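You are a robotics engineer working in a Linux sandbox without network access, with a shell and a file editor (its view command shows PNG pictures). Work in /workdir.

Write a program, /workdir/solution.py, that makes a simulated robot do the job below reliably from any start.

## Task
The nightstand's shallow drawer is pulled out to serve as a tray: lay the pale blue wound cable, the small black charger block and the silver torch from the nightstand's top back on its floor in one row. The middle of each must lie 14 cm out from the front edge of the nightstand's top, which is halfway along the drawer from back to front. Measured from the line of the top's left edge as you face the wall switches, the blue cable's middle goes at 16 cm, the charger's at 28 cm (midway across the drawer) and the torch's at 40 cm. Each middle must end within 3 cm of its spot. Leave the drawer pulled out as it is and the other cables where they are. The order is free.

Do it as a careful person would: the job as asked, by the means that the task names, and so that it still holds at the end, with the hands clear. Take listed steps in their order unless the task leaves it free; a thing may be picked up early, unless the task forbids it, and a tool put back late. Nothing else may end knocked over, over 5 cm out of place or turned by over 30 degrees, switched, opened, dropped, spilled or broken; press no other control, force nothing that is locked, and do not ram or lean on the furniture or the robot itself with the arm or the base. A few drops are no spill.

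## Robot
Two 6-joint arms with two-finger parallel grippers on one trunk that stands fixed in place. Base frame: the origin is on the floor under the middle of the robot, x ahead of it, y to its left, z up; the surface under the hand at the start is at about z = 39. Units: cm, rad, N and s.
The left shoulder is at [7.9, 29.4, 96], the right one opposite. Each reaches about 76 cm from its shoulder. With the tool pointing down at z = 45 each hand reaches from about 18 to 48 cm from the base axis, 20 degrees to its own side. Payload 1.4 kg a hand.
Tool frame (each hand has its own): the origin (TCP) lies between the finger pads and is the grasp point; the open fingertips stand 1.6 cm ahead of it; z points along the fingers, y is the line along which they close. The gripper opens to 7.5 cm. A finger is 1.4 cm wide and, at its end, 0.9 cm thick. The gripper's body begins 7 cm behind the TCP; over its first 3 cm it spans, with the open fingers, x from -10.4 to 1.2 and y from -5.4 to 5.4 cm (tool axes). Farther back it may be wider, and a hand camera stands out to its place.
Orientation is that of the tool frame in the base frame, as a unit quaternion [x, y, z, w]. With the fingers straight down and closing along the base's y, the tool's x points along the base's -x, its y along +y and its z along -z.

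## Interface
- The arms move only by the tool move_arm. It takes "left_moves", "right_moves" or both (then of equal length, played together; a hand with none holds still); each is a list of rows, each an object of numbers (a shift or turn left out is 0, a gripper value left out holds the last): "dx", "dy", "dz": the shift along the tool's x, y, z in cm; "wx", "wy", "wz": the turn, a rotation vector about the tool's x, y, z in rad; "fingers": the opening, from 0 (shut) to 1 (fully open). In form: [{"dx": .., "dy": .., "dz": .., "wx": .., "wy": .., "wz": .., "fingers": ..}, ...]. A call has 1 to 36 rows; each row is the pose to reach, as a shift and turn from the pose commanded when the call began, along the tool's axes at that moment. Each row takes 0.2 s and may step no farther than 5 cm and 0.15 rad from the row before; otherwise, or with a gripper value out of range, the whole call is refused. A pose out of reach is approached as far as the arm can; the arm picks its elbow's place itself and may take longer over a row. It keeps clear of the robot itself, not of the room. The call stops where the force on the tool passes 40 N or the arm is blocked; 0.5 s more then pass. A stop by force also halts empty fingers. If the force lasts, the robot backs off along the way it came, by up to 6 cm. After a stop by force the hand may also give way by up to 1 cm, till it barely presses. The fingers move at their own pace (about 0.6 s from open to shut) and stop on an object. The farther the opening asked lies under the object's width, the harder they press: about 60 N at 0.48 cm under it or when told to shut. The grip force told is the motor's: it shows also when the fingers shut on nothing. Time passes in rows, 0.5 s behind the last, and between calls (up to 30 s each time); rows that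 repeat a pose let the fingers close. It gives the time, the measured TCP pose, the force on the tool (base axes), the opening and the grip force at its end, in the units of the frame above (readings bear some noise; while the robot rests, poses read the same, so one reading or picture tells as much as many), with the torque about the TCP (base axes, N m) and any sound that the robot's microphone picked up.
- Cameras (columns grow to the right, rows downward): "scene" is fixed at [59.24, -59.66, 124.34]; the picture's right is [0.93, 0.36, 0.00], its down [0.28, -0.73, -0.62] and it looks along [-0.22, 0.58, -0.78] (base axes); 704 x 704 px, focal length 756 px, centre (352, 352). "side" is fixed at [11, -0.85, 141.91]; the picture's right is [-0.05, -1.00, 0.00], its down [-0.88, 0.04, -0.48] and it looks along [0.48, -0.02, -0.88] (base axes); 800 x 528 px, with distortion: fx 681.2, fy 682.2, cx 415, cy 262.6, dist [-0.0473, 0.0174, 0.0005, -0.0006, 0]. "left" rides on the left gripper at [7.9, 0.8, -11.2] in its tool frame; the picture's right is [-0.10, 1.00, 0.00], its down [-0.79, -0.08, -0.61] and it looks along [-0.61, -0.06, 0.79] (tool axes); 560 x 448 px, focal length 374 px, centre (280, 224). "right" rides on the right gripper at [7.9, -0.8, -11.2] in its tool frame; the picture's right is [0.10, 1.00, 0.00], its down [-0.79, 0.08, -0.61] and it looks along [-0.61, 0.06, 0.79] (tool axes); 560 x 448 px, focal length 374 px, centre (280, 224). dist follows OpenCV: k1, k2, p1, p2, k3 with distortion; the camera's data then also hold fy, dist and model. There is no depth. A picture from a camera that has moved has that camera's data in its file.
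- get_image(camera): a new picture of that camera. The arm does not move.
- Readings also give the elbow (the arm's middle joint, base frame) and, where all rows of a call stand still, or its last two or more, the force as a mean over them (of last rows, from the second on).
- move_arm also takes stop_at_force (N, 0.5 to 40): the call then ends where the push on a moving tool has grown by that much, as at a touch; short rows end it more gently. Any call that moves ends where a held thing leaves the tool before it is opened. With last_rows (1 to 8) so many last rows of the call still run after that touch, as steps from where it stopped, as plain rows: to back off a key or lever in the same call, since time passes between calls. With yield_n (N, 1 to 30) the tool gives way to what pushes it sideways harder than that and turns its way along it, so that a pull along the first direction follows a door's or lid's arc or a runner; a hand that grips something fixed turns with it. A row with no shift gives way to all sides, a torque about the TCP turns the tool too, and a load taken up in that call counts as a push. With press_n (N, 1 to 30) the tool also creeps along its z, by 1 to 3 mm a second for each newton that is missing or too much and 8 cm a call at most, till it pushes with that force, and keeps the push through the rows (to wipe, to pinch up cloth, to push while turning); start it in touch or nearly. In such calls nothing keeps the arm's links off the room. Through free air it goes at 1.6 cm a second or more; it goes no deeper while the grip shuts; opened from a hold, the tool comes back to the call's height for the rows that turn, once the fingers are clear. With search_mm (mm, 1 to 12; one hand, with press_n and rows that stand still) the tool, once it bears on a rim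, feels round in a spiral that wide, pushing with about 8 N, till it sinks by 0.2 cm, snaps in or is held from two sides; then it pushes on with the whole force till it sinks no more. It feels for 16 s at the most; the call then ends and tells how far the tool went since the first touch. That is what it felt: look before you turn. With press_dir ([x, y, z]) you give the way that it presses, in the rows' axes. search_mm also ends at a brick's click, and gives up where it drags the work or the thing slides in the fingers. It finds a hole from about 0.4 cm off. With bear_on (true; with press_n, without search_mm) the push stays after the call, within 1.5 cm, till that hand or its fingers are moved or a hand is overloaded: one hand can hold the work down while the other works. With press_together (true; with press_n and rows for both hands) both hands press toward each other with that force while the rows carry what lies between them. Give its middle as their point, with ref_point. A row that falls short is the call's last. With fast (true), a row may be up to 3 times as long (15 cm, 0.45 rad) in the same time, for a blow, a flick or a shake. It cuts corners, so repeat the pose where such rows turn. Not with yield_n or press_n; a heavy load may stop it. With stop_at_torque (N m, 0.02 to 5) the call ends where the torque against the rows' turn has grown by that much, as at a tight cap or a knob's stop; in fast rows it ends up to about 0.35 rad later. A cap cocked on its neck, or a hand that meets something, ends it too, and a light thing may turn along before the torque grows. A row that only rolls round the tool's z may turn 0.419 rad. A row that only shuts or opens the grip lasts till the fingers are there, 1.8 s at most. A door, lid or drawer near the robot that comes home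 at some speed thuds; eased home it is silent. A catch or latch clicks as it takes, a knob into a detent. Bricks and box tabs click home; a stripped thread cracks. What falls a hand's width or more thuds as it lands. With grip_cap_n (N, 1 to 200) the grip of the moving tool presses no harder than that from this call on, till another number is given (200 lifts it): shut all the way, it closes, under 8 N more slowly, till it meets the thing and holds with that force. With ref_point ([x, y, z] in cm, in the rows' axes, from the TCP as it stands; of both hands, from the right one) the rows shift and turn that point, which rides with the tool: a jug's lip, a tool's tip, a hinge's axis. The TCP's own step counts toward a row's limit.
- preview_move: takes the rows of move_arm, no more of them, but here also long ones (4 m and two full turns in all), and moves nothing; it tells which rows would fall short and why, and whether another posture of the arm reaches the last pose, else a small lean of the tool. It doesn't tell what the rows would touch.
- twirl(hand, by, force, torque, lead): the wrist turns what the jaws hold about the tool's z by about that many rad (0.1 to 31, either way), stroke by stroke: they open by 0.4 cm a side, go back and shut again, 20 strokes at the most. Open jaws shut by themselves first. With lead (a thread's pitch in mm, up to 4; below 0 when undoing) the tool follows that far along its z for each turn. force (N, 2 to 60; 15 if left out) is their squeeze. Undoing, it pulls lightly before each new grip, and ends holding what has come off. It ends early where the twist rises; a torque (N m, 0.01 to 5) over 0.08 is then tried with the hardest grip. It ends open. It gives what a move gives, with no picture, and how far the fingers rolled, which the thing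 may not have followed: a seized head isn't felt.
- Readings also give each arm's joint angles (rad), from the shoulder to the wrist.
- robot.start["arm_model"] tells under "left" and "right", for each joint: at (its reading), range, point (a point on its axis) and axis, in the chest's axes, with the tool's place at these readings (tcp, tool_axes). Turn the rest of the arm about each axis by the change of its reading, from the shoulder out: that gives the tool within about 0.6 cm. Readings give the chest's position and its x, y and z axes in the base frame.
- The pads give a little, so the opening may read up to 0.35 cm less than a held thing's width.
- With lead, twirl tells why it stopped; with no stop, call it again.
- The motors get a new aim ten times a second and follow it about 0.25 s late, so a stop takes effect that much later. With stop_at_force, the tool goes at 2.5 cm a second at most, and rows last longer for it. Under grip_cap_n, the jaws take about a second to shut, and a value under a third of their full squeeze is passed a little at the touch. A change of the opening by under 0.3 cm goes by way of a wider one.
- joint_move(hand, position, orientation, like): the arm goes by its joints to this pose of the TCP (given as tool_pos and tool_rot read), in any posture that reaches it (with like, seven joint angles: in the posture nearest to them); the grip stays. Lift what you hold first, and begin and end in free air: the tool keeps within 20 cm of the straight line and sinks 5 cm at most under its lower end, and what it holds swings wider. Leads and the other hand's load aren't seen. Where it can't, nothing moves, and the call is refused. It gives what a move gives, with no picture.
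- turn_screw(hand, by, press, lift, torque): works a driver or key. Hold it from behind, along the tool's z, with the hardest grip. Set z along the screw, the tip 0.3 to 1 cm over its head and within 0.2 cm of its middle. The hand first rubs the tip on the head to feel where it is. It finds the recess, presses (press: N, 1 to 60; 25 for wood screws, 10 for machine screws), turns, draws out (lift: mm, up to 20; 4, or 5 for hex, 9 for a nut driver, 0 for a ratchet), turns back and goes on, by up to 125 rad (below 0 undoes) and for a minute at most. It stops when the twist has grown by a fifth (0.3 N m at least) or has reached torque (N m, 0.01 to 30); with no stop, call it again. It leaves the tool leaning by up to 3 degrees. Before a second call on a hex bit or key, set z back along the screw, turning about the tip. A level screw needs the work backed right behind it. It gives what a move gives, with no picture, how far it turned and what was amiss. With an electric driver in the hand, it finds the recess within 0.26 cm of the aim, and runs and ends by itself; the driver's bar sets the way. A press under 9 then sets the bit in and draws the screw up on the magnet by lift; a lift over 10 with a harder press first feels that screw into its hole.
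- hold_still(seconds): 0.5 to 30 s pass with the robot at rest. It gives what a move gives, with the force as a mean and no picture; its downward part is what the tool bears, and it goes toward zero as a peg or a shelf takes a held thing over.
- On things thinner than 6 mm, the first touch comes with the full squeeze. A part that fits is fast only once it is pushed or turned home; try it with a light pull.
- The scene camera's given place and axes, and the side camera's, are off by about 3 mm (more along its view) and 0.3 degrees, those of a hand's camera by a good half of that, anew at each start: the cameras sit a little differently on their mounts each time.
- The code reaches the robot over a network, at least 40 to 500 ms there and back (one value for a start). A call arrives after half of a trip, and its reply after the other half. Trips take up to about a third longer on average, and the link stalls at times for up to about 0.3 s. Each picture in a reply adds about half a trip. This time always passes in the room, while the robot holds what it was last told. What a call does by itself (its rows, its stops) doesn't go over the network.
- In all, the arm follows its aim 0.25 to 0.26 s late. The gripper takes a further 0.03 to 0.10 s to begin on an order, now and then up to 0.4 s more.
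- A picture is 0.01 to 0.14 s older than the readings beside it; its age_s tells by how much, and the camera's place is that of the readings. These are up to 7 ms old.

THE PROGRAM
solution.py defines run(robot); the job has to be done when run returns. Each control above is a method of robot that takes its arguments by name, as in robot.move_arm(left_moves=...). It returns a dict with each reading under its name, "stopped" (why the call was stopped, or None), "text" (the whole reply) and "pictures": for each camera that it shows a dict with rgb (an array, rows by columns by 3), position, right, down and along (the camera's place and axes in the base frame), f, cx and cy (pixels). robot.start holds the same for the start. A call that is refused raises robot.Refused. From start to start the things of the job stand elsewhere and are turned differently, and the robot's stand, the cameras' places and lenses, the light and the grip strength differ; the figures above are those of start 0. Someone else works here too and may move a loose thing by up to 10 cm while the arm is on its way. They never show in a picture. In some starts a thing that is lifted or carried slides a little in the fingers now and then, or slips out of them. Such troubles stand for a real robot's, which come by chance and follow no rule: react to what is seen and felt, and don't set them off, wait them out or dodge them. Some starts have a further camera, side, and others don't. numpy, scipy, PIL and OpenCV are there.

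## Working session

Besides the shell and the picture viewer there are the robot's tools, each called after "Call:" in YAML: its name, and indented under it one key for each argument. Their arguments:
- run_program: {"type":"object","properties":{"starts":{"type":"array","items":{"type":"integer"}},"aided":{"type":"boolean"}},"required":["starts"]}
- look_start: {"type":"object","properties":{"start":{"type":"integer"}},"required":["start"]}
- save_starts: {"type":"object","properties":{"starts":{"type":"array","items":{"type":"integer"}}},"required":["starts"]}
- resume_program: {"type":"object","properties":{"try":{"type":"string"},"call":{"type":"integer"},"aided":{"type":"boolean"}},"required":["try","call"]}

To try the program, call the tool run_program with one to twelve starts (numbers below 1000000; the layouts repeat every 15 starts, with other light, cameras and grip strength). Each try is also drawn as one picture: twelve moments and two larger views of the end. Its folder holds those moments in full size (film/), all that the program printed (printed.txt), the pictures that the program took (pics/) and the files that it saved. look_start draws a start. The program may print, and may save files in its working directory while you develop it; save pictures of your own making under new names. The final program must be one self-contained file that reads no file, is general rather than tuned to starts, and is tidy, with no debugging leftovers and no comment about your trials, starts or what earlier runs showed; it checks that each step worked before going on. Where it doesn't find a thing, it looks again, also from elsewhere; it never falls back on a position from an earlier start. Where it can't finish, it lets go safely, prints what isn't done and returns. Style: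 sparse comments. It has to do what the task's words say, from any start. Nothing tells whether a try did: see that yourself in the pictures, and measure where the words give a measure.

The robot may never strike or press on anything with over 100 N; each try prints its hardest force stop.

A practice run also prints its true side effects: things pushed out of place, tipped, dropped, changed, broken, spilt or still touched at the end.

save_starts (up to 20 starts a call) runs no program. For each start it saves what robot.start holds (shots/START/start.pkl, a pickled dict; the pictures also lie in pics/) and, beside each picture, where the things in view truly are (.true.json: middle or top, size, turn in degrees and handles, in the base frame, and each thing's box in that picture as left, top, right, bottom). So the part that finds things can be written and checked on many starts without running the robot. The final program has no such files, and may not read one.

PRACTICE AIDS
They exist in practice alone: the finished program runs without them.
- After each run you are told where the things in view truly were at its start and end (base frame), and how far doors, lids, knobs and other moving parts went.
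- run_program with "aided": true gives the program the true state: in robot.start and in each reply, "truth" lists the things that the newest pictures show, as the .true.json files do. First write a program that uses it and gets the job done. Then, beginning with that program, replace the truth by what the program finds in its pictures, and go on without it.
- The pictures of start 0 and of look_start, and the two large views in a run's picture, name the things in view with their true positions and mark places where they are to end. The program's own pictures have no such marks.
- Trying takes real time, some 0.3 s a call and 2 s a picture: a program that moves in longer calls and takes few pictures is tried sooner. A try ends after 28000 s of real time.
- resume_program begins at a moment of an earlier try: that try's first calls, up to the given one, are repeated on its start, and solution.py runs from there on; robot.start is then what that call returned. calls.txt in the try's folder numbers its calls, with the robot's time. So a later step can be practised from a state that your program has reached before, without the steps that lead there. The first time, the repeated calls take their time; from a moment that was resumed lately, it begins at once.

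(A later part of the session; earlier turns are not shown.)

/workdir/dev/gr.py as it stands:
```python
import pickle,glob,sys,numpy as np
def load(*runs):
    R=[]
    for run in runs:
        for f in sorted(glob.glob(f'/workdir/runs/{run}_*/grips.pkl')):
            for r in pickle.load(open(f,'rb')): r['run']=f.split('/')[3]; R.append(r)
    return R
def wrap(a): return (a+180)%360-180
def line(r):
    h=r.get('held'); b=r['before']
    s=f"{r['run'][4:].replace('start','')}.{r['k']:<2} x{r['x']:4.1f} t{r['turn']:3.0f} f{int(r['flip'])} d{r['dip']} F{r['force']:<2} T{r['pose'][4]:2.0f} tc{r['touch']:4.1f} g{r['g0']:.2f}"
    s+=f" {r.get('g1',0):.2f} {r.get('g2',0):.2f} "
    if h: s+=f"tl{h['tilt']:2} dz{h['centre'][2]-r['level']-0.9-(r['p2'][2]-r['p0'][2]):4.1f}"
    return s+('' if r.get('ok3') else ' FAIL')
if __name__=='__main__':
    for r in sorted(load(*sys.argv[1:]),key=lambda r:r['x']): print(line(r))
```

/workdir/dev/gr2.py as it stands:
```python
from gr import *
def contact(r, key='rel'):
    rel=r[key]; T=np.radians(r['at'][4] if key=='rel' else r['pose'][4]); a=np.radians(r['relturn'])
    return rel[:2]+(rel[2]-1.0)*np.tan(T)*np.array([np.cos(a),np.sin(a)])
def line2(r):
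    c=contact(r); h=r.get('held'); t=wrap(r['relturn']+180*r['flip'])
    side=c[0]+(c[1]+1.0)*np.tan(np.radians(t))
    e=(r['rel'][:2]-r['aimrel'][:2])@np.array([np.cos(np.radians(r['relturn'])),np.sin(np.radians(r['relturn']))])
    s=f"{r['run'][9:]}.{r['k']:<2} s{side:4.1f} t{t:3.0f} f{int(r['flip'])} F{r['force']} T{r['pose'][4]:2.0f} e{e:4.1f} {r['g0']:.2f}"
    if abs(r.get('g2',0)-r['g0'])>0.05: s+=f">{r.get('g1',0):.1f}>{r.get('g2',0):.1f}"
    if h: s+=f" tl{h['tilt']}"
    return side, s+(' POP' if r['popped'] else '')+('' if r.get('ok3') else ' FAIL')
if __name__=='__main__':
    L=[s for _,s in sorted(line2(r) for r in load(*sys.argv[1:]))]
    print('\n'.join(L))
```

Call:
run_program:
  starts: [50022,90008,61214,90000]
  aided: true

```text
start 50022: the program ran to its end; ended at 1051 s after 698 calls; force stops 0; side effects: none; picture: runs/062_start50022/film.png
truly, at the start (base frame, cm): charger middle [56.7, 12.0, 53.1], turned -90.0 degrees; nightstand drawer top [38.0, 5.1, 39.0], turned -90.0 degrees; torch middle [67.6, -17.1, 54.2], turned 0.0 degrees; wound cable middle [58.6, 22.3, 52.9], turned 85.0 degrees; wound cable middle [60.4, -2.1, 53.4], turned -139.0 degrees; wound cable middle [46.8, -12.9, 40.1], turned -90.0 degrees; nightstand drawer middle [40.0, 5.1, 41.9], slid to 30.0 (shut 0.0, open 30.0); small plug middle [61.8, 5.4, 52.3], turned 123.0 degrees; nightstand drawer ring middle [20.8, 5.1, 43.5], turned to 0.0 degrees (shut 0.0, open 100.0); wide plug middle [73.3, -8.2, 52.4], turned -171.0 degrees; handset middle [36.4, -52.7, 60.6], turned -90.0 degrees
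truly, at the end (base frame, cm): charger middle [38.0, 5.7, 40.1], turned -139.0 degrees; nightstand drawer top [38.0, 5.1, 39.0], turned -90.0 degrees; torch middle [67.6, -17.1, 54.2], turned 0.0 degrees; wound cable middle [58.6, 20.4, 52.9], turned -12.0 degrees; handset cord middle [12.2, -58.3, 55.9]; hash key middle [32.3, -62.8, 58.5], slid to -0.0 (shut 0.0, open 0.2); zero key middle [32.3, -60.6, 58.5], slid to -0.0 (shut 0.0, open 0.2); star key middle [32.3, -58.4, 58.5], slid to -0.0 (shut 0.0, open 0.2); nine key middle [34.7, -62.8, 58.5], slid to -0.0 (shut 0.0, open 0.2); eight key middle [34.7, -60.6, 58.5], slid to -0.0 (shut 0.0, open 0.2); seven key middle [34.7, -58.4, 58.5], slid to -0.0 (shut 0.0, open 0.2)
truly, parts that move: nightstand drawer slides from 0 (shut) to 300 (open) mm: 300 at the start, 299.7 to 300 on the way, 299.7 at the end; nightstand drawer ring turns from 0 (shut) to 100 (open) degrees: 0 at the start, 0 to 0 on the way, 0 at the end; hash key slides from 0 (shut) to 2 (open) mm: -0 at the start, -0 to -0 on the way, -0 at the end; zero key slides from 0 (shut) to 2 (open) mm: -0 at the start, -0 to -0 on the way, -0 at the end; star key slides from 0 (shut) to 2 (open) mm: -0 at the start, -0 to -0 on the way, -0 at the end; nine key slides from 0 (shut) to 2 (open) mm: -0 at the start, -0 to -0 on the way, -0 at the end; eight key slides from 0 (shut) to 2 (open) mm: -0 at the start, -0 to -0 on the way, -0 at the end; seven key slides from 0 (shut) to 2 (open) mm: -0 at the start, -0 to -0 on the way, -0 at the end
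18 trials 12 good

start 90008: the program ran to its end; ended at 1166 s after 819 calls; force stops 0; side effects: none; picture: runs/062_start90008/film.png
truly, at the start (base frame, cm): charger middle [51.7, 12.0, 53.1], turned -90.0 degrees; nightstand drawer top [33.0, 5.1, 39.0], turned -90.0 degrees; torch middle [64.1, -16.0, 54.2], turned 0.0 degrees; wound cable middle [53.4, 22.2, 52.9], turned 125.0 degrees; small plug middle [56.8, 5.4, 52.3], turned 123.0 degrees; nightstand drawer middle [35.0, 5.1, 41.9], slid to 30.0 (shut 0.0, open 30.0); wound cable middle [55.4, -2.1, 53.4], turned -139.0 degrees; wide plug middle [68.3, -8.2, 52.4], turned -171.0 degrees
truly, at the end (base frame, cm): charger middle [33.0, 4.6, 40.1], turned -122.0 degrees; nightstand drawer top [33.0, 5.1, 39.0], turned -90.0 degrees; torch middle [64.1, -16.0, 54.2], turned 0.0 degrees; wound cable middle [54.1, 20.5, 52.9], turned 92.0 degrees; handset cord middle [7.2, -58.3, 55.9]; hash key middle [27.3, -62.8, 58.5], slid to -0.0 (shut 0.0, open 0.2); zero key middle [27.3, -60.6, 58.5], slid to -0.0 (shut 0.0, open 0.2); star key middle [27.3, -58.4, 58.5], slid to -0.0 (shut 0.0, open 0.2); nine key middle [29.7, -62.8, 58.5], slid to -0.0 (shut 0.0, open 0.2); eight key middle [29.7, -60.6, 58.5], slid to -0.0 (shut 0.0, open 0.2); seven key middle [29.7, -58.4, 58.5], slid to -0.0 (shut 0.0, open 0.2); handset middle [31.4, -52.7, 60.6], turned -90.0 degrees; six key middle [32.1, -62.8, 58.5], slid to -0.0 (shut 0.0, open 0.2); five key middle [32.1, -60.6, 58.5], slid to -0.0 (shut 0.0, open 0.2); four key middle [32.1, -58.4, 58.5], slid to -0.0 (shut 0.0, open 0.2); telephone middle [31.5, -57.5, 57.1], turned -90.0 degrees
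truly, parts that move: nightstand drawer slides from 0 (shut) to 300 (open) mm: 300 at the start, 300 to 300 on the way, 300 at the end; hash key slides from 0 (shut) to 2 (open) mm: -0 at the start, -0 to -0 on the way, -0 at the end; zero key slides from 0 (shut) to 2 (open) mm: -0 at the start, -0 to -0 on the way, -0 at the end; star key slides from 0 (shut) to 2 (open) mm: -0 at the start, -0 to -0 on the way, -0 at the end; nine key slides from 0 (shut) to 2 (open) mm: -0 at the start, -0 to -0 on the way, -0 at the end; eight key slides from 0 (shut) to 2 (open) mm: -0 at the start, -0 to -0 on the way, -0 at the end; seven key slides from 0 (shut) to 2 (open) mm: -0 at the start, -0 to -0 on the way, -0 at the end; six key slides from 0 (shut) to 2 (open) mm: -0 at the start, -0 to -0 on the way, -0 at the end
18 trials 18 good

start 61214: the program ran to its end; ended at 703 s after 591 calls; force stops 1, the hardest at 40 N; side effects: none; picture: runs/062_start61214/film.png
truly, at the start (base frame, cm): charger middle [61.7, 7.0, 53.1], turned -90.0 degrees; nightstand drawer top [43.0, 0.0, 39.0], turned -90.0 degrees; torch middle [67.7, -22.6, 54.2], turned 0.0 degrees; wound cable middle [60.5, 15.8, 52.9], turned -83.0 degrees; wound cable middle [65.4, -7.1, 53.4], turned -139.0 degrees; nightstand drawer ring middle [25.8, 0.0, 43.5], turned to 0.0 degrees (shut 0.0, open 100.0); nightstand drawer middle [45.0, 0.0, 41.9], slid to 30.0 (shut 0.0, open 30.0); wound cable middle [51.8, -17.9, 40.1], turned -90.0 degrees; handset middle [41.4, -57.7, 60.6], turned -90.0 degrees; small plug middle [66.8, 0.3, 52.3], turned 123.0 degrees
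truly, at the end (base frame, cm): charger middle [42.8, 0.3, 40.1], turned -143.0 degrees; nightstand drawer top [43.0, 0.0, 39.0], turned -90.0 degrees; torch middle [67.7, -22.6, 54.2], turned 0.0 degrees; wound cable middle [66.4, 13.9, 52.9], turned -103.0 degrees; handset cord middle [17.2, -63.3, 55.9]; star key middle [37.3, -63.4, 58.5], slid to -0.0 (shut 0.0, open 0.2); zero key middle [37.3, -65.6, 58.5], slid to -0.0 (shut 0.0, open 0.2)
truly, parts that move: nightstand drawer ring turns from 0 (shut) to 100 (open) degrees: 0 at the start, 0 to 0 on the way, 0 at the end; nightstand drawer slides from 0 (shut) to 300 (open) mm: 300 at the start, 300 to 300 on the way, 300 at the end; star key slides from 0 (shut) to 2 (open) mm: -0 at the start, -0 to -0 on the way, -0 at the end; zero key slides from 0 (shut) to 2 (open) mm: -0 at the start, -0 to -0 on the way, -0 at the end; please clean switch turns from -4 (shut) to 4 (open) degrees: -4.5 at the start, -4.5 to -4.5 on the way, -4.5 at the end; do not disturb switch turns from -4 (shut) to 4 (open) degrees: -4.5 at the start, -4.5 to -4.5 on the way, -4.5 at the end; hall light switch turns from -4 (shut) to 4 (open) degrees: 4.5 at the start, 4.5 to 4.5 on the way, 4.5 at the end; room light switch turns from -4 (shut) to 4 (open) degrees: 4.5 at the start, 4.5 to 4.5 on the way, 4.5 at the end
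16 trials 13 good

start 90000: the program ran to its end; ended at 1126 s after 718 calls; force stops 0; side effects: none; picture: runs/062_start90000/film.png
truly, at the start (base frame, cm): charger middle [51.7, 2.0, 53.1], turned -90.0 degrees; nightstand drawer top [33.0, -4.9, 39.0], turned -90.0 degrees; torch middle [64.0, -24.7, 54.2], turned 0.0 degrees; wound cable middle [53.5, 9.7, 52.9], turned -86.0 degrees; wound cable middle [55.4, -12.1, 53.4], turned -139.0 degrees; small plug middle [56.8, -4.6, 52.3], turned 123.0 degrees; wide plug middle [68.3, -18.2, 52.4], turned -171.0 degrees; wound cable middle [41.8, -22.9, 40.1], turned -90.0 degrees; nightstand drawer middle [35.0, -4.9, 41.9], slid to 30.0 (shut 0.0, open 30.0); telephone line middle [61.9, -52.9, 54.4]; charging cable middle [75.0, -2.0, 52.3]
truly, at the end (base frame, cm): charger middle [32.0, -5.6, 40.1], turned -39.0 degrees; nightstand drawer top [33.0, -4.9, 39.0], turned -90.0 degrees; torch middle [64.0, -24.7, 54.2], turned 0.0 degrees; wound cable middle [53.4, 12.7, 52.9], turned 54.0 degrees; handset cord middle [7.2, -68.3, 55.9]; star key middle [27.3, -68.4, 58.5], slid to -0.0 (shut 0.0, open 0.2); zero key middle [27.3, -70.6, 58.5], slid to -0.0 (shut 0.0, open 0.2); hash key middle [27.3, -72.8, 58.5], slid to -0.0 (shut 0.0, open 0.2); handset middle [31.4, -62.7, 60.6], turned -90.0 degrees; seven key middle [29.7, -68.4, 58.5], slid to -0.0 (shut 0.0, open 0.2); eight key middle [29.7, -70.6, 58.5], slid to -0.0 (shut 0.0, open 0.2); nine key middle [29.7, -72.8, 58.5], slid to -0.0 (shut 0.0, open 0.2); four key middle [32.1, -68.4, 58.5], slid to -0.0 (shut 0.0, open 0.2); five key middle [32.1, -70.6, 58.5], slid to -0.0 (shut 0.0, open 0.2); telephone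 middle [31.5, -67.5, 57.1], turned -90.0 degrees; six key middle [32.1, -72.8, 58.5], slid to -0.0 (shut 0.0, open 0.2)
truly, parts that move: nightstand drawer slides from 0 (shut) to 300 (open) mm: 300 at the start, 300 to 300 on the way, 300 at the end; star key slides from 0 (shut) to 2 (open) mm: -0 at the start, -0 to -0 on the way, -0 at the end; zero key slides from 0 (shut) to 2 (open) mm: -0 at the start, -0 to -0 on the way, -0 at the end; hash key slides from 0 (shut) to 2 (open) mm: -0 at the start, -0 to -0 on the way, -0 at the end; seven key slides from 0 (shut) to 2 (open) mm: -0 at the start, -0 to -0 on the way, -0 at the end; eight key slides from 0 (shut) to 2 (open) mm: -0 at the start, -0 to -0 on the way, -0 at the end; nine key slides from 0 (shut) to 2 (open) mm: -0 at the start, -0 to -0 on the way, -0 at the end; four key slides from 0 (shut) to 2 (open) mm: -0 at the start, -0 to -0 on the way, -0 at the end
18 trials 13 good
```

```bash
cd /workdir/dev; ls; python gr2.py 062 2>&1 | tail -90
```

```text
aided_tail.py
build.py
cab.py
col.py
collect_tail.py
data.py
dev_tail.py
exp2_tail.py
exp3_tail.py
exp4_tail.py
exp5_tail.py
exp6_tail.py
exp7_tail.py
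exp8_tail.py
exp9_tail.py
exp_tail.py
final_v2.py
final_v4.py
gr.py
gr2.py
grip_tail.py
hand.py
herr.py
herr2.py
hovdata.py
lib.py
mk.sh
mkdrag.sh
mkdrop.sh
mkgrip.sh
mont.py
old
p1_head.py
p2_see.py
p3_arm.py
p4_job.py
pil.py
replay.py
show.py
show2.py
shp.py
stereo.py
sub.py
t_61210.py
t_al.py
t_body.py
t_body2.py
t_body3.py
t_cmp.py
t_crowd.py
t_dim.py
t_drag.py
t_false.py
t_find.py
t_find2.py
t_flip.py
t_flip2.py
t_flip3.py
t_hov.py
t_margin.py
t_ortho.py
t_ov.py
t_shadow.py
t_sight.py
t_sight2.py
t_sight3.py
t_stand.py
t_stand2.py
t_stat.py
t_surv.py
t_torch.py
t_z.py
tclear.py
tdrop.py
tfar.py
tplan.py
tr.sh
wf.py
90000.3  s-2.2 t 53 f1 F20 T28 e 1.0 2.21>1.8>0.0 FAIL
90000.6  s-2.2 t-25 f1 F20 T16 e 1.0 2.50 tl9
90000.11 s-2.0 t 48 f1 F20 T20 e 0.7 2.29>1.8>0.0 FAIL
90000.1  s-1.8 t-19 f1 F20 T28 e 0.6 2.60 tl9
90000.9  s-1.8 t 28 f1 F20 T24 e 0.5 2.56 tl12
90000.7  s-1.8 t 21 f1 F20 T24 e 0.6 2.64 tl11
90000.5  s-1.7 t -8 f1 F20 T20 e 0.5 3.05 tl9
90000.10 s-1.5 t 34 f1 F20 T24 e 0.5 2.57 tl11
90008.17 s-1.5 t-22 f1 F20 T 0 e 0.2 3.15 tl18
90000.8  s-1.5 t 37 f1 F20 T24 e 0.5 2.59 tl10
90000.4  s-1.4 t 21 f1 F20 T28 e 0.3 2.77>2.7>2.7 tl2
90000.12 s-1.4 t-33 f1 F20 T16 e 0.1 2.73>0.0>0.0 FAIL
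90008.2  s-1.4 t 46 f1 F20 T 8 e 0.2 2.44 tl9
90000.2  s-1.3 t-32 f1 F20 T20 e 0.1 2.62>0.0>0.0 FAIL
90000.16 s-1.3 t-29 f1 F20 T 0 e 0.2 2.55 tl14
61214.0  s-1.3 t 41 f0 F20 T32 e-0.2 2.38 tl9
90000.0  s-1.1 t-31 f0 F20 T 4 e-0.1 2.64 tl11
50022.15 s-1.1 t-15 f0 F20 T20 e-0.2 2.36>0.0>0.0 FAIL
90000.17 s-1.0 t 29 f1 F20 T16 e-0.1 2.69 tl6
90008.0  s-1.0 t  1 f1 F20 T12 e-0.2 2.56 tl11
90008.4  s-1.0 t 34 f0 F20 T 8 e-0.1 2.45 tl1
90008.10 s-0.9 t-22 f0 F20 T16 e 0.0 2.68 tl10
90000.13 s-0.9 t-19 f0 F20 T 4 e-0.0 2.78 tl13
90000.15 s-0.9 t-29 f1 F20 T20 e-0.2 2.63>0.0>0.0 FAIL
61214.3  s-0.9 t 37 f0 F20 T32 e 0.1 2.58 tl9
50022.0  s-0.8 t 49 f1 F20 T28 e 0.1 2.56>2.6>0.0 tl10 FAIL
90008.1  s-0.8 t 31 f0 F20 T 0 e 0.1 2.77>2.7>2.7 tl5
50022.6  s-0.8 t-32 f0 F20 T 4 e-0.0 4.04 tl14
90008.14 s-0.7 t 35 f0 F20 T 8 e 0.1 2.75 tl8
90008.3  s-0.7 t-28 f0 F20 T12 e 0.0 2.68 tl11
61214.2  s-0.7 t 29 f0 F20 T32 e 0.4 2.66 tl8
61214.10 s-0.6 t 31 f0 F20 T36 e 0.4 2.46 tl8
90008.8  s-0.6 t 33 f0 F20 T 8 e 0.2 2.75 tl6
61214.11 s-0.6 t 39 f0 F20 T32 e 0.3 2.51 tl9
90008.13 s-0.6 t 35 f0 F20 T 8 e 0.2 2.64 tl3
90000.14 s-0.6 t 39 f1 F20 T20 e-0.4 2.68 tl9
61214.4  s-0.6 t 30 f0 F20 T36 e 0.5 2.66 tl8
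90008.11 s-0.5 t 35 f0 F20 T 8 e 0.2 2.70>2.5>2.5 tl2
90008.5  s-0.5 t 38 f0 F20 T 8 e 0.1 2.39 tl4
90008.9  s-0.5 t 49 f0 F20 T 8 e-0.1 2.46 tl2
50022.9  s-0.4 t-11 f0 F20 T28 e 0.5 3.06 tl9
90008.6  s-0.4 t 41 f0 F20 T 4 e 0.1 2.64 tl4
61214.8  s-0.4 t 29 f0 F20 T36 e 0.7 2.48 tl8
50022.8  s-0.4 t  2 f0 F20 T28 e 0.5 2.71 tl2
90008.7  s-0.3 t 42 f0 F20 T 4 e 0.1 2.62 tl4
90008.16 s-0.3 t 38 f0 F20 T 8 e 0.3 2.68>2.6>2.6 tl4
90008.12 s-0.3 t 41 f0 F20 T 4 e 0.4 2.48 tl2
61214.7  s-0.3 t-25 f0 F20 T36 e 0.5 1.91>0.0>0.0 FAIL
61214.15 s-0.2 t 34 f0 F20 T36 e 0.6 0.00 POP FAIL
61214.13 s-0.2 t 17 f0 F20 T32 e 1.0 2.64 tl8
61214.14 s-0.2 t 14 f0 F20 T36 e 0.9 0.00 POP FAIL
61214.12 s-0.2 t 24 f0 F20 T32 e 0.8 2.73 tl2
61214.6  s-0.1 t  8 f0 F20 T32 e 0.8 2.81 tl2
50022.13 s-0.1 t 37 f0 F20 T20 e 0.4 2.66 tl4
61214.5  s-0.1 t 23 f0 F20 T36 e 0.9 2.67 tl8
50022.17 s 0.0 t-26 f0 F20 T24 e 0.6 2.20>0.0>0.0 FAIL
50022.5  s 0.1 t-12 f0 F20 T24 e 0.8 2.58>2.6>0.0 tl10 FAIL
50022.16 s 0.1 t 49 f0 F20 T16 e 0.2 2.62 tl7
50022.7  s 0.2 t 49 f0 F20 T16 e 0.2 2.52 tl7
50022.12 s 0.2 t 49 f0 F20 T20 e 0.4 2.42 tl5
61214.1  s 0.2 t 22 f0 F20 T36 e 1.1 2.64 tl4
90008.15 s 0.3 t 49 f0 F20 T 8 e 0.4 2.40 tl4
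50022.11 s 0.5 t 51 f0 F20 T24 e 0.5 2.51>2.5>2.5 tl7
50022.3  s 0.5 t-28 f0 F20 T28 e 1.1 2.47>1.7>0.0 FAIL
50022.14 s 0.9 t 46 f0 F20 T24 e 0.9 2.65 tl7
50022.2  s 1.1 t 55 f0 F20 T 0 e 0.6 0.00 POP FAIL
50022.1  s 1.6 t 58 f0 F20 T 4 e 0.7 2.60 tl10 POP
50022.10 s 1.8 t 46 f0 F20 T28 e 1.5 2.66>2.6>2.6 tl6
50022.4  s 1.9 t 50 f0 F20 T28 e 1.4 2.63 tl10
61214.9  s 2.3 t 33 f0 F20 T32 e 2.9 2.58 tl8
```

```bash
cd /workdir/dev; cat mk.sh; wc -l p*.py; cat p1_head.py
```

```text
#!/bin/bash
# mk.sh [dev|noside]
cd /workdir/dev
cat p1_head.py p2_see.py p3_arm.py p4_job.py > ../solution.py
if [ -n "$1" ]; then cat dev_tail.py >> ../solution.py; echo "NO_SIDE = $([ $1 = noside ] && echo True || echo False)" >> ../solution.py; fi
python -m py_compile ../solution.py
  426 p1_head.py
  282 p2_see.py
  143 p3_arm.py
  165 p4_job.py
   15 pil.py
 1031 total
"""Lays the blue cable, the charger and the torch in a row in the nightstand's open drawer."""
import itertools
from dataclasses import dataclass

import cv2
import numpy as np
from scipy import ndimage, optimize
from scipy.spatial.transform import Rotation

# Lengths are in cm, angles in degrees.
# Nightstand frame: origin under the middle of the top's front edge, x to the wall, y to the left.
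TOP_Z, FLOOR_Z = 52.0, 39.0
TOP = (0.0, 43.0, -28.0, 28.0)
FLOOR = (-28.2, 0.0, -23.55, 23.55)
WHOLE_FLOOR = (-28.2, 6.0, -23.55, 23.55)  # with the part under the top
PANEL = (-30.0, -28.2, -25.3, 25.3)
LEFT_SIDE = (-28.2, 6.0, 23.55, 25.0)
RIGHT_SIDE = (-28.2, 6.0, -25.0, -23.55)
PANEL_Z, SIDE_Z = 49.6, 48.2
SOLIDS = [(TOP, TOP_Z), (WHOLE_FLOOR, FLOOR_Z), (PANEL, PANEL_Z), (LEFT_SIDE, SIDE_Z), (RIGHT_SIDE, SIDE_Z),
          ((43.0, 99.0, -99.0, 99.0), 199.0),   # wall
          ((-99.0, 43.0, 31.0, 99.0), 59.0),    # left bed
          ((-99.0, 43.0, -99.0, -38.0), 58.0),  # right bed
          ((-2.0, 43.0, 34.0, 99.0), 90.0), ((0.0, 43.0, -99.0, -42.0), 105.0)]  # pillows
CLUTTER_HEIGHT = 2.8

ROW_OUT = 14.0
FROM_LEFT = {"torch": 40.0, "cable": 16.0, "charger": 28.0}
GOOD_ENOUGH, SURELY_WITHIN = 1.7, 2.5  # of the 3 cm allowed, the rest is left for errors of sight
ROUNDS = 20
THINNEST_GRIP, THICKEST_GRIP = 1.9, 6.5

HANDS = ("left", "right")
ARM_AXIS = {"left": np.array([6.0, 30.0]), "right": np.array([6.0, -30.0])}
SHOULDER_OUT, SHOULDER_Z = 2.0, 96.0
SHOULDER_STOP = 1.99  # rad; the sagging arm meets its stop before the reading does
UPPER_ARM, FOREARM, WRIST_LINK = 26.4, 25.23, 7.4
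TRUNK_FRONT = 22.0  # the forearm stays ahead of this
WRIST_IN_TOOL = np.array([-4.4, 0.0, -16.63])
FULL_GAP = 7.5
PAD_BEHIND = 0.2  # the pads bear this far behind the point that the hand's camera aims them at
FINGERS_DOWN = Rotation.from_quat([0, 1, 0, 0])
MAX_TILT = 52
CARRY_Z, TRAVEL_Z, STATION_Z = 60.0, 63.0, 86.0
AHEAD, ASIDE = -20, 100  # bearings from the arm's axis, outward: over the drawer, and out of the cameras' sight
HOVER, CLOSE, LOW_CARRY = 6.0, 2.6, 5.0  # heights over the grasp
TOUCH_LAG = 1.1  # the joints' friction alone holds the hand less far above its aim


def wrap(angle):
    return (angle + 180.0) % 360.0 - 180.0


def turned(xy, angle):
    c, s = np.cos(np.radians(angle)), np.sin(np.radians(angle))
    xy = np.asarray(xy, float)
    return np.stack([c * xy[..., 0] - s * xy[..., 1], s * xy[..., 0] + c * xy[..., 1]], -1)


@dataclass
class Frame:
    """A level frame: where the nightstand stands, or where a thing's middle lies on the surface z."""
    xy: np.ndarray
    yaw: float
    z: float = 0.0

    def to_base(self, points):
        points = np.array(points, float)
        points[..., :2] = turned(points[..., :2], self.yaw) + self.xy
        points[..., 2:] += self.z
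        return points

    def from_base(self, points):
        points = np.array(points, float)
        points[..., :2] = turned(points[..., :2] - self.xy, -self.yaw)
        points[..., 2:] -= self.z
        return points


def block(x0, x1, y0, y1, z0, z1):
    return np.array(list(itertools.product((x0, x1), (y0, y1), (z0, z1))), float)


def drum(*sections):
    """A round body along x, from (x, radius) sections that each rest on the surface."""
    a = np.radians(np.arange(0, 360, 30))
    return np.vstack([np.c_[np.full(len(a), x), r * np.cos(a), r + r * np.sin(a)] for x, r in sections])


def lump(x, y, rx, ry, z0, z1):
    a = np.radians(np.arange(0, 360, 36))
    rings = ((0.7, z0), (1.0, (z0 + z1) / 2), (0.7, z1))
    return np.vstack([np.c_[x + k * rx * np.cos(a), y + k * ry * np.sin(a), np.full(len(a), z)] for k, z in rings])


def chamfered(x0, x1, y0, y1, z0, z1, cut):
    return np.vstack([block(x0 + a, x1 - a, y0 + b, y1 - b, z0 + c, z1 - c) for a, b, c in cut * (1 - np.eye(3))])


# Convex parts of each thing, about its middle, with x along its length.
SHAPES = {
    "torch": [drum((-8.35, 1.6), (2.3, 1.75)), drum((2.3, 1.75), (4.3, 2.15), (8.35, 2.2))],
    "cable": [lump(-1.9, 0.9, 1.7, 1.75, 0.0, 2.1), lump(2.1, 1.0, 1.75, 1.65, 0.0, 2.1),
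              lump(0.0, 0.9, 1.2, 1.2, 0.0, 2.2), block(-3.6, -2.4, -2.15, 0.15, 1.2, 1.9),
              np.vstack([block(0.1, 0.6, -1.35, -0.25, 0.1, 0.8), block(2.9, 3.4, -2.35, -1.15, 0.1, 0.7)])],
    "charger": [chamfered(-2.9, 1.3, -1.8, 1.8, 0.0, 2.3, 0.25)],
}
# Ways to hold each thing: the point gripped, the hand's turn from the thing's x, the width there, a cost.
GRIPS = {
    "torch": [((x, 0.0), turn, 3.4 + abs(turn) / 25, cost + (turn / 7) ** 2) for turn in (-15, 0, 15)
              for x, cost in ((-1.5, 1), (-2.5, 0), (-3.5, 1.2), (-4.5, 3), (-6, 4), (-7, 6), (-7.6, 12),
                              (-8.2, 20), (-8.8, 30), (0, 4), (1, 6))]
    + [((x, 0.0), 0, 4.4, 2 * x) for x in (5.5, 7)],
    # One finger passes between the cable's plugs, as the low one gives it too little to hold on to.
    "cable": [((-1.05 - turn / 38, 0.4), turn, 4.2 + abs(turn) / 24, ((turn - 5) / 16) ** 2)
              for turn in range(-36, 46, 9)] + [((1.8, 0.2), 0, 5.0, 18.0)],
    "charger": [((-0.8, 0.0), turn, 3.6 + abs(turn) / 22, (turn / 10) ** 2) for turn in range(-30, 31, 10)]
    + [((-2.2, 0.0), 0, 3.6, 9.0), ((0.0, 0.0), 90, 5.8, 10.0)],
}
LEANS = {"torch": range(-21, 22, 7), "cable": range(-8, 9, 4), "charger": range(-8, 9, 4)}
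SQUARING = {"torch": 1.0, "cable": 0.4, "charger": 1.0}  # the share of the hand's turn that the closing fingers pass on
GRIP_FORCE = {"torch": 200, "cable": 20, "charger": 200}  # N
LONGEST_LEVER = 5.0  # gripped farther from its middle, a thing is drawn along instead of lifted
CROWDING_COST = {TOP_Z: 8, FLOOR_Z: 22}  # in the drawer, what crowds the hand is mostly wood that does not yield
MOST_CROWDING, MOST_SQUEEZE = 1.3, 1.7
DRAG_COST, DRAG_LENGTH = 30.0, 6.0
DRAG_PRESS = 1.2  # how far the soft arm aims below the thing's back


# A tool pose is (x, y, z, heading, tilt, lean): fingers down, then leaned about the heading,
# tilted toward it, and closing across it.
def rotation(pose):
    angles = np.asarray(pose, float)[..., 3:] * (1, -1, 1)
    return Rotation.from_euler("ZYX", angles, degrees=True) * FINGERS_DOWN


def raised(pose, height):
    return pose + np.array([0, 0, height, 0, 0, 0])


def reach_margin(hand, poses):
    """How far inside the arm's limits the poses lie, in cm or a like measure of angle."""
    axes = rotation(poses).as_matrix()
    wrist = poses[:, :3] + axes @ WRIST_IN_TOOL
    out = wrist[:, :2] - ARM_AXIS[hand]
    radius = np.linalg.norm(out, axis=1)
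    out = np.c_[out / radius[:, None], np.zeros(len(poses))]
    across = np.cross([0, 0, 1], out)
    pitch = np.arctan2(axes[:, 2, 2], (axes[:, :, 2] * out).sum(1))
    link = out * np.cos(pitch)[:, None] + np.outer(np.sin(pitch), [0, 0, 1])
    roll = np.arccos(np.clip((np.cross(across, link) * axes[:, :, 0]).sum(1), -1, 1))
    r = radius - SHOULDER_OUT - WRIST_LINK * np.cos(pitch)
    z = wrist[:, 2] - SHOULDER_Z - WRIST_LINK * np.sin(pitch)
    span, slope = np.hypot(r, z), np.arctan2(z, r)
    upper = slope + np.arccos(np.clip((UPPER_ARM**2 + span**2 - FOREARM**2) / (2 * UPPER_ARM * span), -1, 1))
    fore = slope - np.arccos(np.clip((FOREARM**2 + span**2 - UPPER_ARM**2) / (2 * FOREARM * span), -1, 1))
    bend = fore - pitch
    inward = np.degrees(np.arctan2(out[:, 1], out[:, 0])) * -np.sign(ARM_AXIS[hand][1])
    lowest = np.interp(inward, (49, 55, 63), (-0.46, -0.28, -0.16))  # the upper arm has to clear the trunk
    off_trunk = wrist[:, 0] - WRIST_LINK * link[:, 0] - TRUNK_FRONT
    return np.min([51.3 - span, 15 * (upper - lowest), off_trunk, 10 * (2.05 - roll),
                   10 * (1.77 - bend), 10 * (bend + 1.29)], axis=0)


def reachable(hand, pose):
    """The pose, tilted to keep the arm off its limits, and drawn in if nothing else brings it within reach."""
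    inward = ARM_AXIS[hand] - pose[:2]
    inward /= np.linalg.norm(inward)
    draws, tilts = np.array(list(itertools.product(np.arange(0, 5, 0.25), range(-8, 9, 2)))).T
    poses = pose + np.outer(draws, [*inward, 0, 0, 0, 0]) + np.outer(tilts, [0, 0, 0, 0, 1, 0])
    margin = np.where(poses[:, 4] <= MAX_TILT, reach_margin(hand, poses), -1.0)
    return poses[np.argmin(16 * draws + np.abs(tilts) + 12 * np.maximum(1.2 - margin, 0) + 1000 * (margin <= 0))]


def twist(hand, poses):
    out = poses[..., :2] - ARM_AXIS[hand]
    return wrap(poses[..., 3] - np.degrees(np.arctan2(out[..., 1], out[..., 0])))


def between(hand, start, goal, shares):
    """Poses at these shares of the way, which swings round the arm's axis."""
    ends = []
    for pose in (start, goal):
        x, y = pose[:2] - ARM_AXIS[hand]
        ends.append(np.r_[np.hypot(x, y), np.degrees(np.arctan2(y, x)), pose[2], twist(hand, pose), pose[4:]])
    poses = ends[0] + np.outer(shares, ends[1] - ends[0])
    poses[:, 3] += poses[:, 1]
    poses[:, :2] = ARM_AXIS[hand] + turned(poses[:, :1] * (1, 0), poses[:, 1])
    return poses


def tip_depth(poses, gap):
    """How far the lowest corner of the fingertips lies under the TCP."""
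    up = np.abs(rotation(poses).as_matrix()[..., 2, :])
    return 0.7 * up[..., 0] + (gap / 2 + 0.9) * up[..., 1] + 1.6 * up[..., 2]


def strain(hand, poses, margin):
    return 3 * np.maximum(1.6 - margin, 0) + (twist(hand, poses) / 90) ** 2


def hand_balls(gap):
    """Balls (x, y, z, radius) in the tool frame that cover the fingers, the body and the camera."""
    finger = [(0.3, 0.45, 0.8, 0.5), (-0.6, 0.45, 0.6, 0.5), (0.2, 0.5, -1.0, 0.6), (-2.3, 0.5, -1.0, 0.6),
              (0.2, 0.7, -3.5, 0.8), (-4.6, 0.7, -3.2, 0.8), (-7.2, 0.8, -4.8, 0.8), (-9.7, 0.8, -5.6, 0.8)]
    balls = [(x, side * (gap / 2 + y), z, r) for x, y, z, r in finger for side in (1, -1)]
    balls += [(x, y, z, 1.0) for x in (0.3, -4.6, -9.5) for y in (-4.5, 0, 4.5) for z in (-7.8, -10)]
    balls += [(8.3, -0.8, -12, 1.7), (8.3, 0.8, -12, 1.7), (4.5, 0, -12.2, 1.2), (-4.4, 0, -16.6, 4.0)]
    return np.array(balls)


CELL = 0.25
MAP_X, MAP_Y = np.arange(-32, 45, CELL), np.arange(-30, 30, CELL)
MAP = np.stack(np.meshgrid(MAP_X, MAP_Y, indexing="ij"), -1)
ON_TOP = MAP[..., 0] > 0


def within(xy, rectangle, margin=0.0):
    x0, x1, y0, y1 = rectangle
    x, y = xy[..., 0], xy[..., 1]
    return (x > x0 + margin) & (x < x1 - margin) & (y > y0 + margin) & (y < y1 - margin)


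def cells(xy):
    return (np.clip(np.rint((xy[..., 0] - MAP_X[0]) / CELL).astype(int), 0, len(MAP_X) - 1),
            np.clip(np.rint((xy[..., 1] - MAP_Y[0]) / CELL).astype(int), 0, len(MAP_Y) - 1))


def spot(stand, name):
    return stand.to_base([-ROW_OUT, TOP[3] - FROM_LEFT[name]])


class Room:
    """Distances to the furniture and to the loose things that lie on it."""

    def __init__(self, stand, clutter):
        self.stand = stand
        self.to_clutter = ndimage.distance_transform_edt(~clutter) * CELL

    def crowding(self, poses, gap, underside=0.0):
        """How much of the clearance that the hand's pose errors call for is missing; endless if the wood is too near.

        The top counts as solid down to the underside given, so by default the way straight up is free as well.
        """
        balls = hand_balls(gap)
        centres = np.einsum("nij,kj->nki", rotation(poses).as_matrix(), balls[:, :3]) + poses[:, None, :3]
        centres[..., 2] += balls[:, 2] > 0  # the fingertips are meant to come down to the surface
        p = self.stand.from_base(centres)
        x, y, z = p[..., 0], p[..., 1], p[..., 2]
        above = z - np.where(x > 0, TOP_Z, FLOOR_Z) - CLUTTER_HEIGHT
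        to_things = np.where((x > 0) & (z < underside), np.inf, np.hypot(self.to_clutter[cells(p)], above.clip(0)))
        to_solids = np.inf
        for (x0, x1, y0, y1), height in SOLIDS:
            bottom = underside if height == TOP_Z else 0.0
            gaps = np.maximum([x0 - x, y0 - y, bottom - z], [x - x1, y - y1, z - height])
            to_solids = np.minimum(to_solids, np.linalg.norm(gaps.clip(0), axis=0))
        wanted = 0.6 + 0.11 * np.hypot(balls[:, 0], balls[:, 2])
        missing = wanted + balls[:, 3] - np.minimum(to_things, to_solids)
        return np.where(to_solids - balls[:, 3] < wanted / 2, np.inf, missing.clip(0)).max(1)

    def squeeze(self, name, middles, yaws, level):
        """How far the thing, laid in these ways, comes within a finger's width of others and of its ground's rim."""
        hull = cv2.convexHull(np.vstack(SHAPES[name])[:, :2].astype(np.float32))[:, 0]
        outline = np.vstack([hull + share * (np.roll(hull, 1, axis=0) - hull) for share in (0, 0.25, 0.5, 0.75)])
        p = self.stand.from_base(middles[:, None] + turned(outline[None], yaws[:, None]))
        (x0, x1, y0, y1), x, y = TOP if level == TOP_Z else FLOOR, p[..., 0], p[..., 1]
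        free = np.min([self.to_clutter[cells(p)], x - x0, x1 - x, y - y0, y1 - y], axis=0)
        return np.maximum(2.0 - free.min(1), 0)


@dataclass
class Grasp:
    hand: str
    pose: np.ndarray
    gap: float
    held: Frame  # how the thing lies once the fingers have squared it
    cost: float

    @property
    def lifts(self):
        return np.linalg.norm(self.pose[:2] - self.held.xy) < LONGEST_LEVER


def likeness(poses, failed):
    """A cost for poses like those that failed."""
    return sum(6 * np.exp(-((wrap(poses - pose) / (2, 2, 2, 20, 8, 10)) ** 2).sum(1)) for pose in failed)


def grasps(room, name, place, failed):
    """Reachable ways to take the thing, best first."""
    found = []
    waist = np.vstack(SHAPES[name])[:, 2].mean()
    slants = np.array(list(itertools.product(range(-16, MAX_TILT + 1, 4), LEANS[name])), float)
    for (point, turn, width, cost), flip, hand in itertools.product(GRIPS[name], (0, 180), HANDS):
        heading, squared = wrap(place.yaw + turn + flip), place.yaw + SQUARING[name] * turn * (turn < 90)
        held = Frame(place.to_base(point) - turned(point, squared), squared, place.z)
        for gap in sorted({min(width + spare, FULL_GAP) for spare in (1.6, 2.4, 3.2)}):
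            poses = np.c_[np.tile([*place.to_base(point), 0, heading], (len(slants), 1)), slants]
            heights = 0.25 + tip_depth(poses, gap)
            poses[:, 2] = place.z + heights
            ahead = (heights - waist) * np.tan(np.radians(poses[:, 4])) - PAD_BEHIND
            poses[:, :2] -= np.outer(ahead, turned((1, 0), heading))
            margin = np.minimum(reach_margin(hand, poses), reach_margin(hand, raised(poses, HOVER)))
            poses, margin = poses[margin > 0], margin[margin > 0]
            if not len(poses):
                continue
            crowding = room.crowding(poses, gap)
            lean = poses[:, 5] / max(LEANS[name])
            costs = (cost + (poses[:, 4] / 20) ** 2 + 10 * lean**2 + strain(hand, poses, margin)
                     + CROWDING_COST[place.z] * crowding + 1.5 * (width + 3.2 - gap) ** 2 + likeness(poses, failed))
            found += [Grasp(hand, poses[i], gap, held, costs[i])
                      for i in np.argsort(costs)[:2] if crowding[i] < MOST_CROWDING]
    return sorted(found, key=lambda grasp: grasp.cost)


def best_release(room, name, grasp, level, middles, turns, costs):
    """Of these ways to lay the held thing on that level, the one that costs least with its risks."""
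    held = grasp.held
    poses = np.tile(raised(grasp.pose, level - held.z), (len(middles), 1))
    poses[:, :2] = middles + turned(grasp.pose[:2] - held.xy, turns)
    poses[:, 3] = wrap(poses[:, 3] + turns)
    margin = np.minimum(*(reach_margin(grasp.hand, raised(poses, h)) for h in (0, CARRY_Z - level - 1)))
    keep = margin > 0.3
    if not keep.any():
        return np.inf, None
    poses, middles, turns, margin = poses[keep], middles[keep], turns[keep], margin[keep]
    squeeze = room.squeeze(name, middles, held.yaw + turns, level)
    crowding = room.crowding(poses, grasp.gap)
    costs = costs[keep] + 12 * crowding + 4 * squeeze + strain(grasp.hand, poses, margin) + np.abs(turns) / 90
    costs[(crowding > MOST_CROWDING) | (squeeze > MOST_SQUEEZE)] = np.inf
    for i in np.argsort(costs)[:min(np.isfinite(costs).sum(), 60)]:
        way = between(grasp.hand, grasp.pose, poses[i], np.linspace(0.1, 0.9, 9))
        way[:, 2] = CARRY_Z
        if reach_margin(grasp.hand, way).min() > 0:
            return costs[i], poses[i]
    return np.inf, None


def into_drawer(room, name, grasp):
    """Lays the thing on its spot or else, to be taken up anew, as near as the hand has room."""
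    steps = (0, 0.7, -0.7, 2, -2, 4, -4, 6, -6)
    options = np.array(list(itertools.product(steps, (*steps, 8, -8), range(-180, 180, 10))), float)
    off, turns = np.linalg.norm(options[:, :2], axis=1), options[:, 2]
    askew = np.sin(np.radians(grasp.held.yaw + turns - room.stand.yaw)) ** 2 * (name == "torch")
    detour = (5 if grasp.held.z == TOP_Z else 12) + 0.3 * off + 0.8 * np.maximum(options[:, 0], 0) + askew
    costs = np.where(off < 1.2, 2 * off + 14 * askew, detour)
    return best_release(room, name, grasp, FLOOR_Z, spot(room.stand, name) + options[:, :2], turns, costs)


def way_out(stand, name, place):
    """The bearing along which to slide the thing: on the top to the front edge, in the drawer to its spot."""
    x, y = spot(stand, name) - place.xy
    return stand.yaw + 180 if place.z == TOP_Z else np.degrees(np.arctan2(y, x))


def drawn_along(room, name, grasp):
    """Draws the held thing over its ground to where it is easier to take."""
    options = np.array(list(itertools.product((4, 6, 8), range(-30, 31, 10))), float)
    middles = grasp.held.xy + turned(options[:, :1] * (1, 0), way_out(room.stand, name, grasp.held) + options[:, 1])
    costs = 20 - options[:, 0] + (options[:, 1] / 20) ** 2
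    return best_release(room, name, grasp, grasp.held.z, middles, np.zeros(len(options)), costs)


def carry_height(room, name, grasp, release):
    """Low within the drawer, if the thing and the hand have room all the way; else clear of all on the top."""
    way = raised(between(grasp.hand, grasp.pose, release, np.linspace(0.1, 0.9, 9)), LOW_CARRY)
    turns = way[:, 3] - grasp.pose[3]
    middles = way[:, :2] + turned(grasp.held.xy - grasp.pose[:2], turns)
    low = (grasp.held.z == FLOOR_Z and reach_margin(grasp.hand, way).min() > 0
           and room.crowding(way, grasp.gap).max() < MOST_CROWDING
           and room.squeeze(name, middles, grasp.held.yaw + turns, FLOOR_Z).max() < MOST_SQUEEZE)
    return way[0, 2] if low else CARRY_Z


@dataclass
class Move:
    name: str
    grasp: Grasp
    release: np.ndarray
    cost: float
    height: float = CARRY_Z

    @property
    def final_yaw(self):
        return self.grasp.held.yaw + self.release[3] - self.grasp.pose[3]


def drags(room, name, place, failed):
    """Ways to slide the thing out of a tight place with the shut fingertips on its back."""
    slants = np.array(list(itertools.product(range(-180, 180, 15), range(-16, 49, 8), range(-48, 49, 8))), float)
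    for part, swerve, hand in itertools.product(SHAPES[name][:3], (-35, 0, 35), HANDS):
        way = turned((1.0, 0.0), way_out(room.stand, name, place) + swerve)
        tip = place.to_base([*part[:, :2].mean(0), part[:, 2].max()]) - np.r_[0.7 * way, 0]
        poses = np.c_[np.tile(tip, (len(slants), 1)), slants]
        poses[:, :3] -= rotation(poses).apply([0, 0, 1.3]) - (0, 0, 0.4)
        slide = np.r_[DRAG_LENGTH * way, 0, 0, 0, 0]
        margin = np.min([reach_margin(hand, raised(poses + share * slide, height))
                         for share, height in ((0, -DRAG_PRESS), (1, -DRAG_PRESS), (1, HOVER))], axis=0)
        poses, margin = poses[margin > 0], margin[margin > 0]
        if not len(poses):
            continue
        crowding = np.max([room.crowding(raised(poses + slide, -DRAG_PRESS), 0), room.crowding(poses, 0, SIDE_Z),
                           room.crowding(raised(poses, CLOSE), 0, SIDE_Z)], axis=0)
        squeeze = room.squeeze(name, (place.xy + slide[:2])[None], np.array([place.yaw]), place.z)
        costs = (DRAG_COST + ((poses[:, 4:] / 25) ** 2).sum(1) + (swerve / 35) ** 2 + np.linalg.norm(tip[:2] - place.xy)
                 + strain(hand, poses, margin) + CROWDING_COST[FLOOR_Z] * crowding + 2 * squeeze
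                 + likeness(poses, failed))
        i = np.argmin(np.where(crowding < MOST_CROWDING, costs, np.inf))
        if crowding[i] < MOST_CROWDING:
            yield Move(name, Grasp(hand, poses[i], 0.0, place, costs[i]), poses[i] + slide, costs[i])


def plan(room, name, place, failed):
    """The best move of the thing toward its spot, or None."""
    best, least = None, np.inf
    for grasp in grasps(room, name, place, failed)[:30]:
        if grasp.cost < least:
            cost, release = (into_drawer if grasp.lifts else drawn_along)(room, name, grasp)
            if grasp.cost + cost < least:
                least = grasp.cost + cost
                best = Move(name, grasp, release, least, carry_height(room, name, grasp, release))
    if least > DRAG_COST and place.z == FLOOR_Z:
        best = min(filter(None, [best, *drags(room, name, place, failed)]), key=lambda move: move.cost, default=None)
    return best
```

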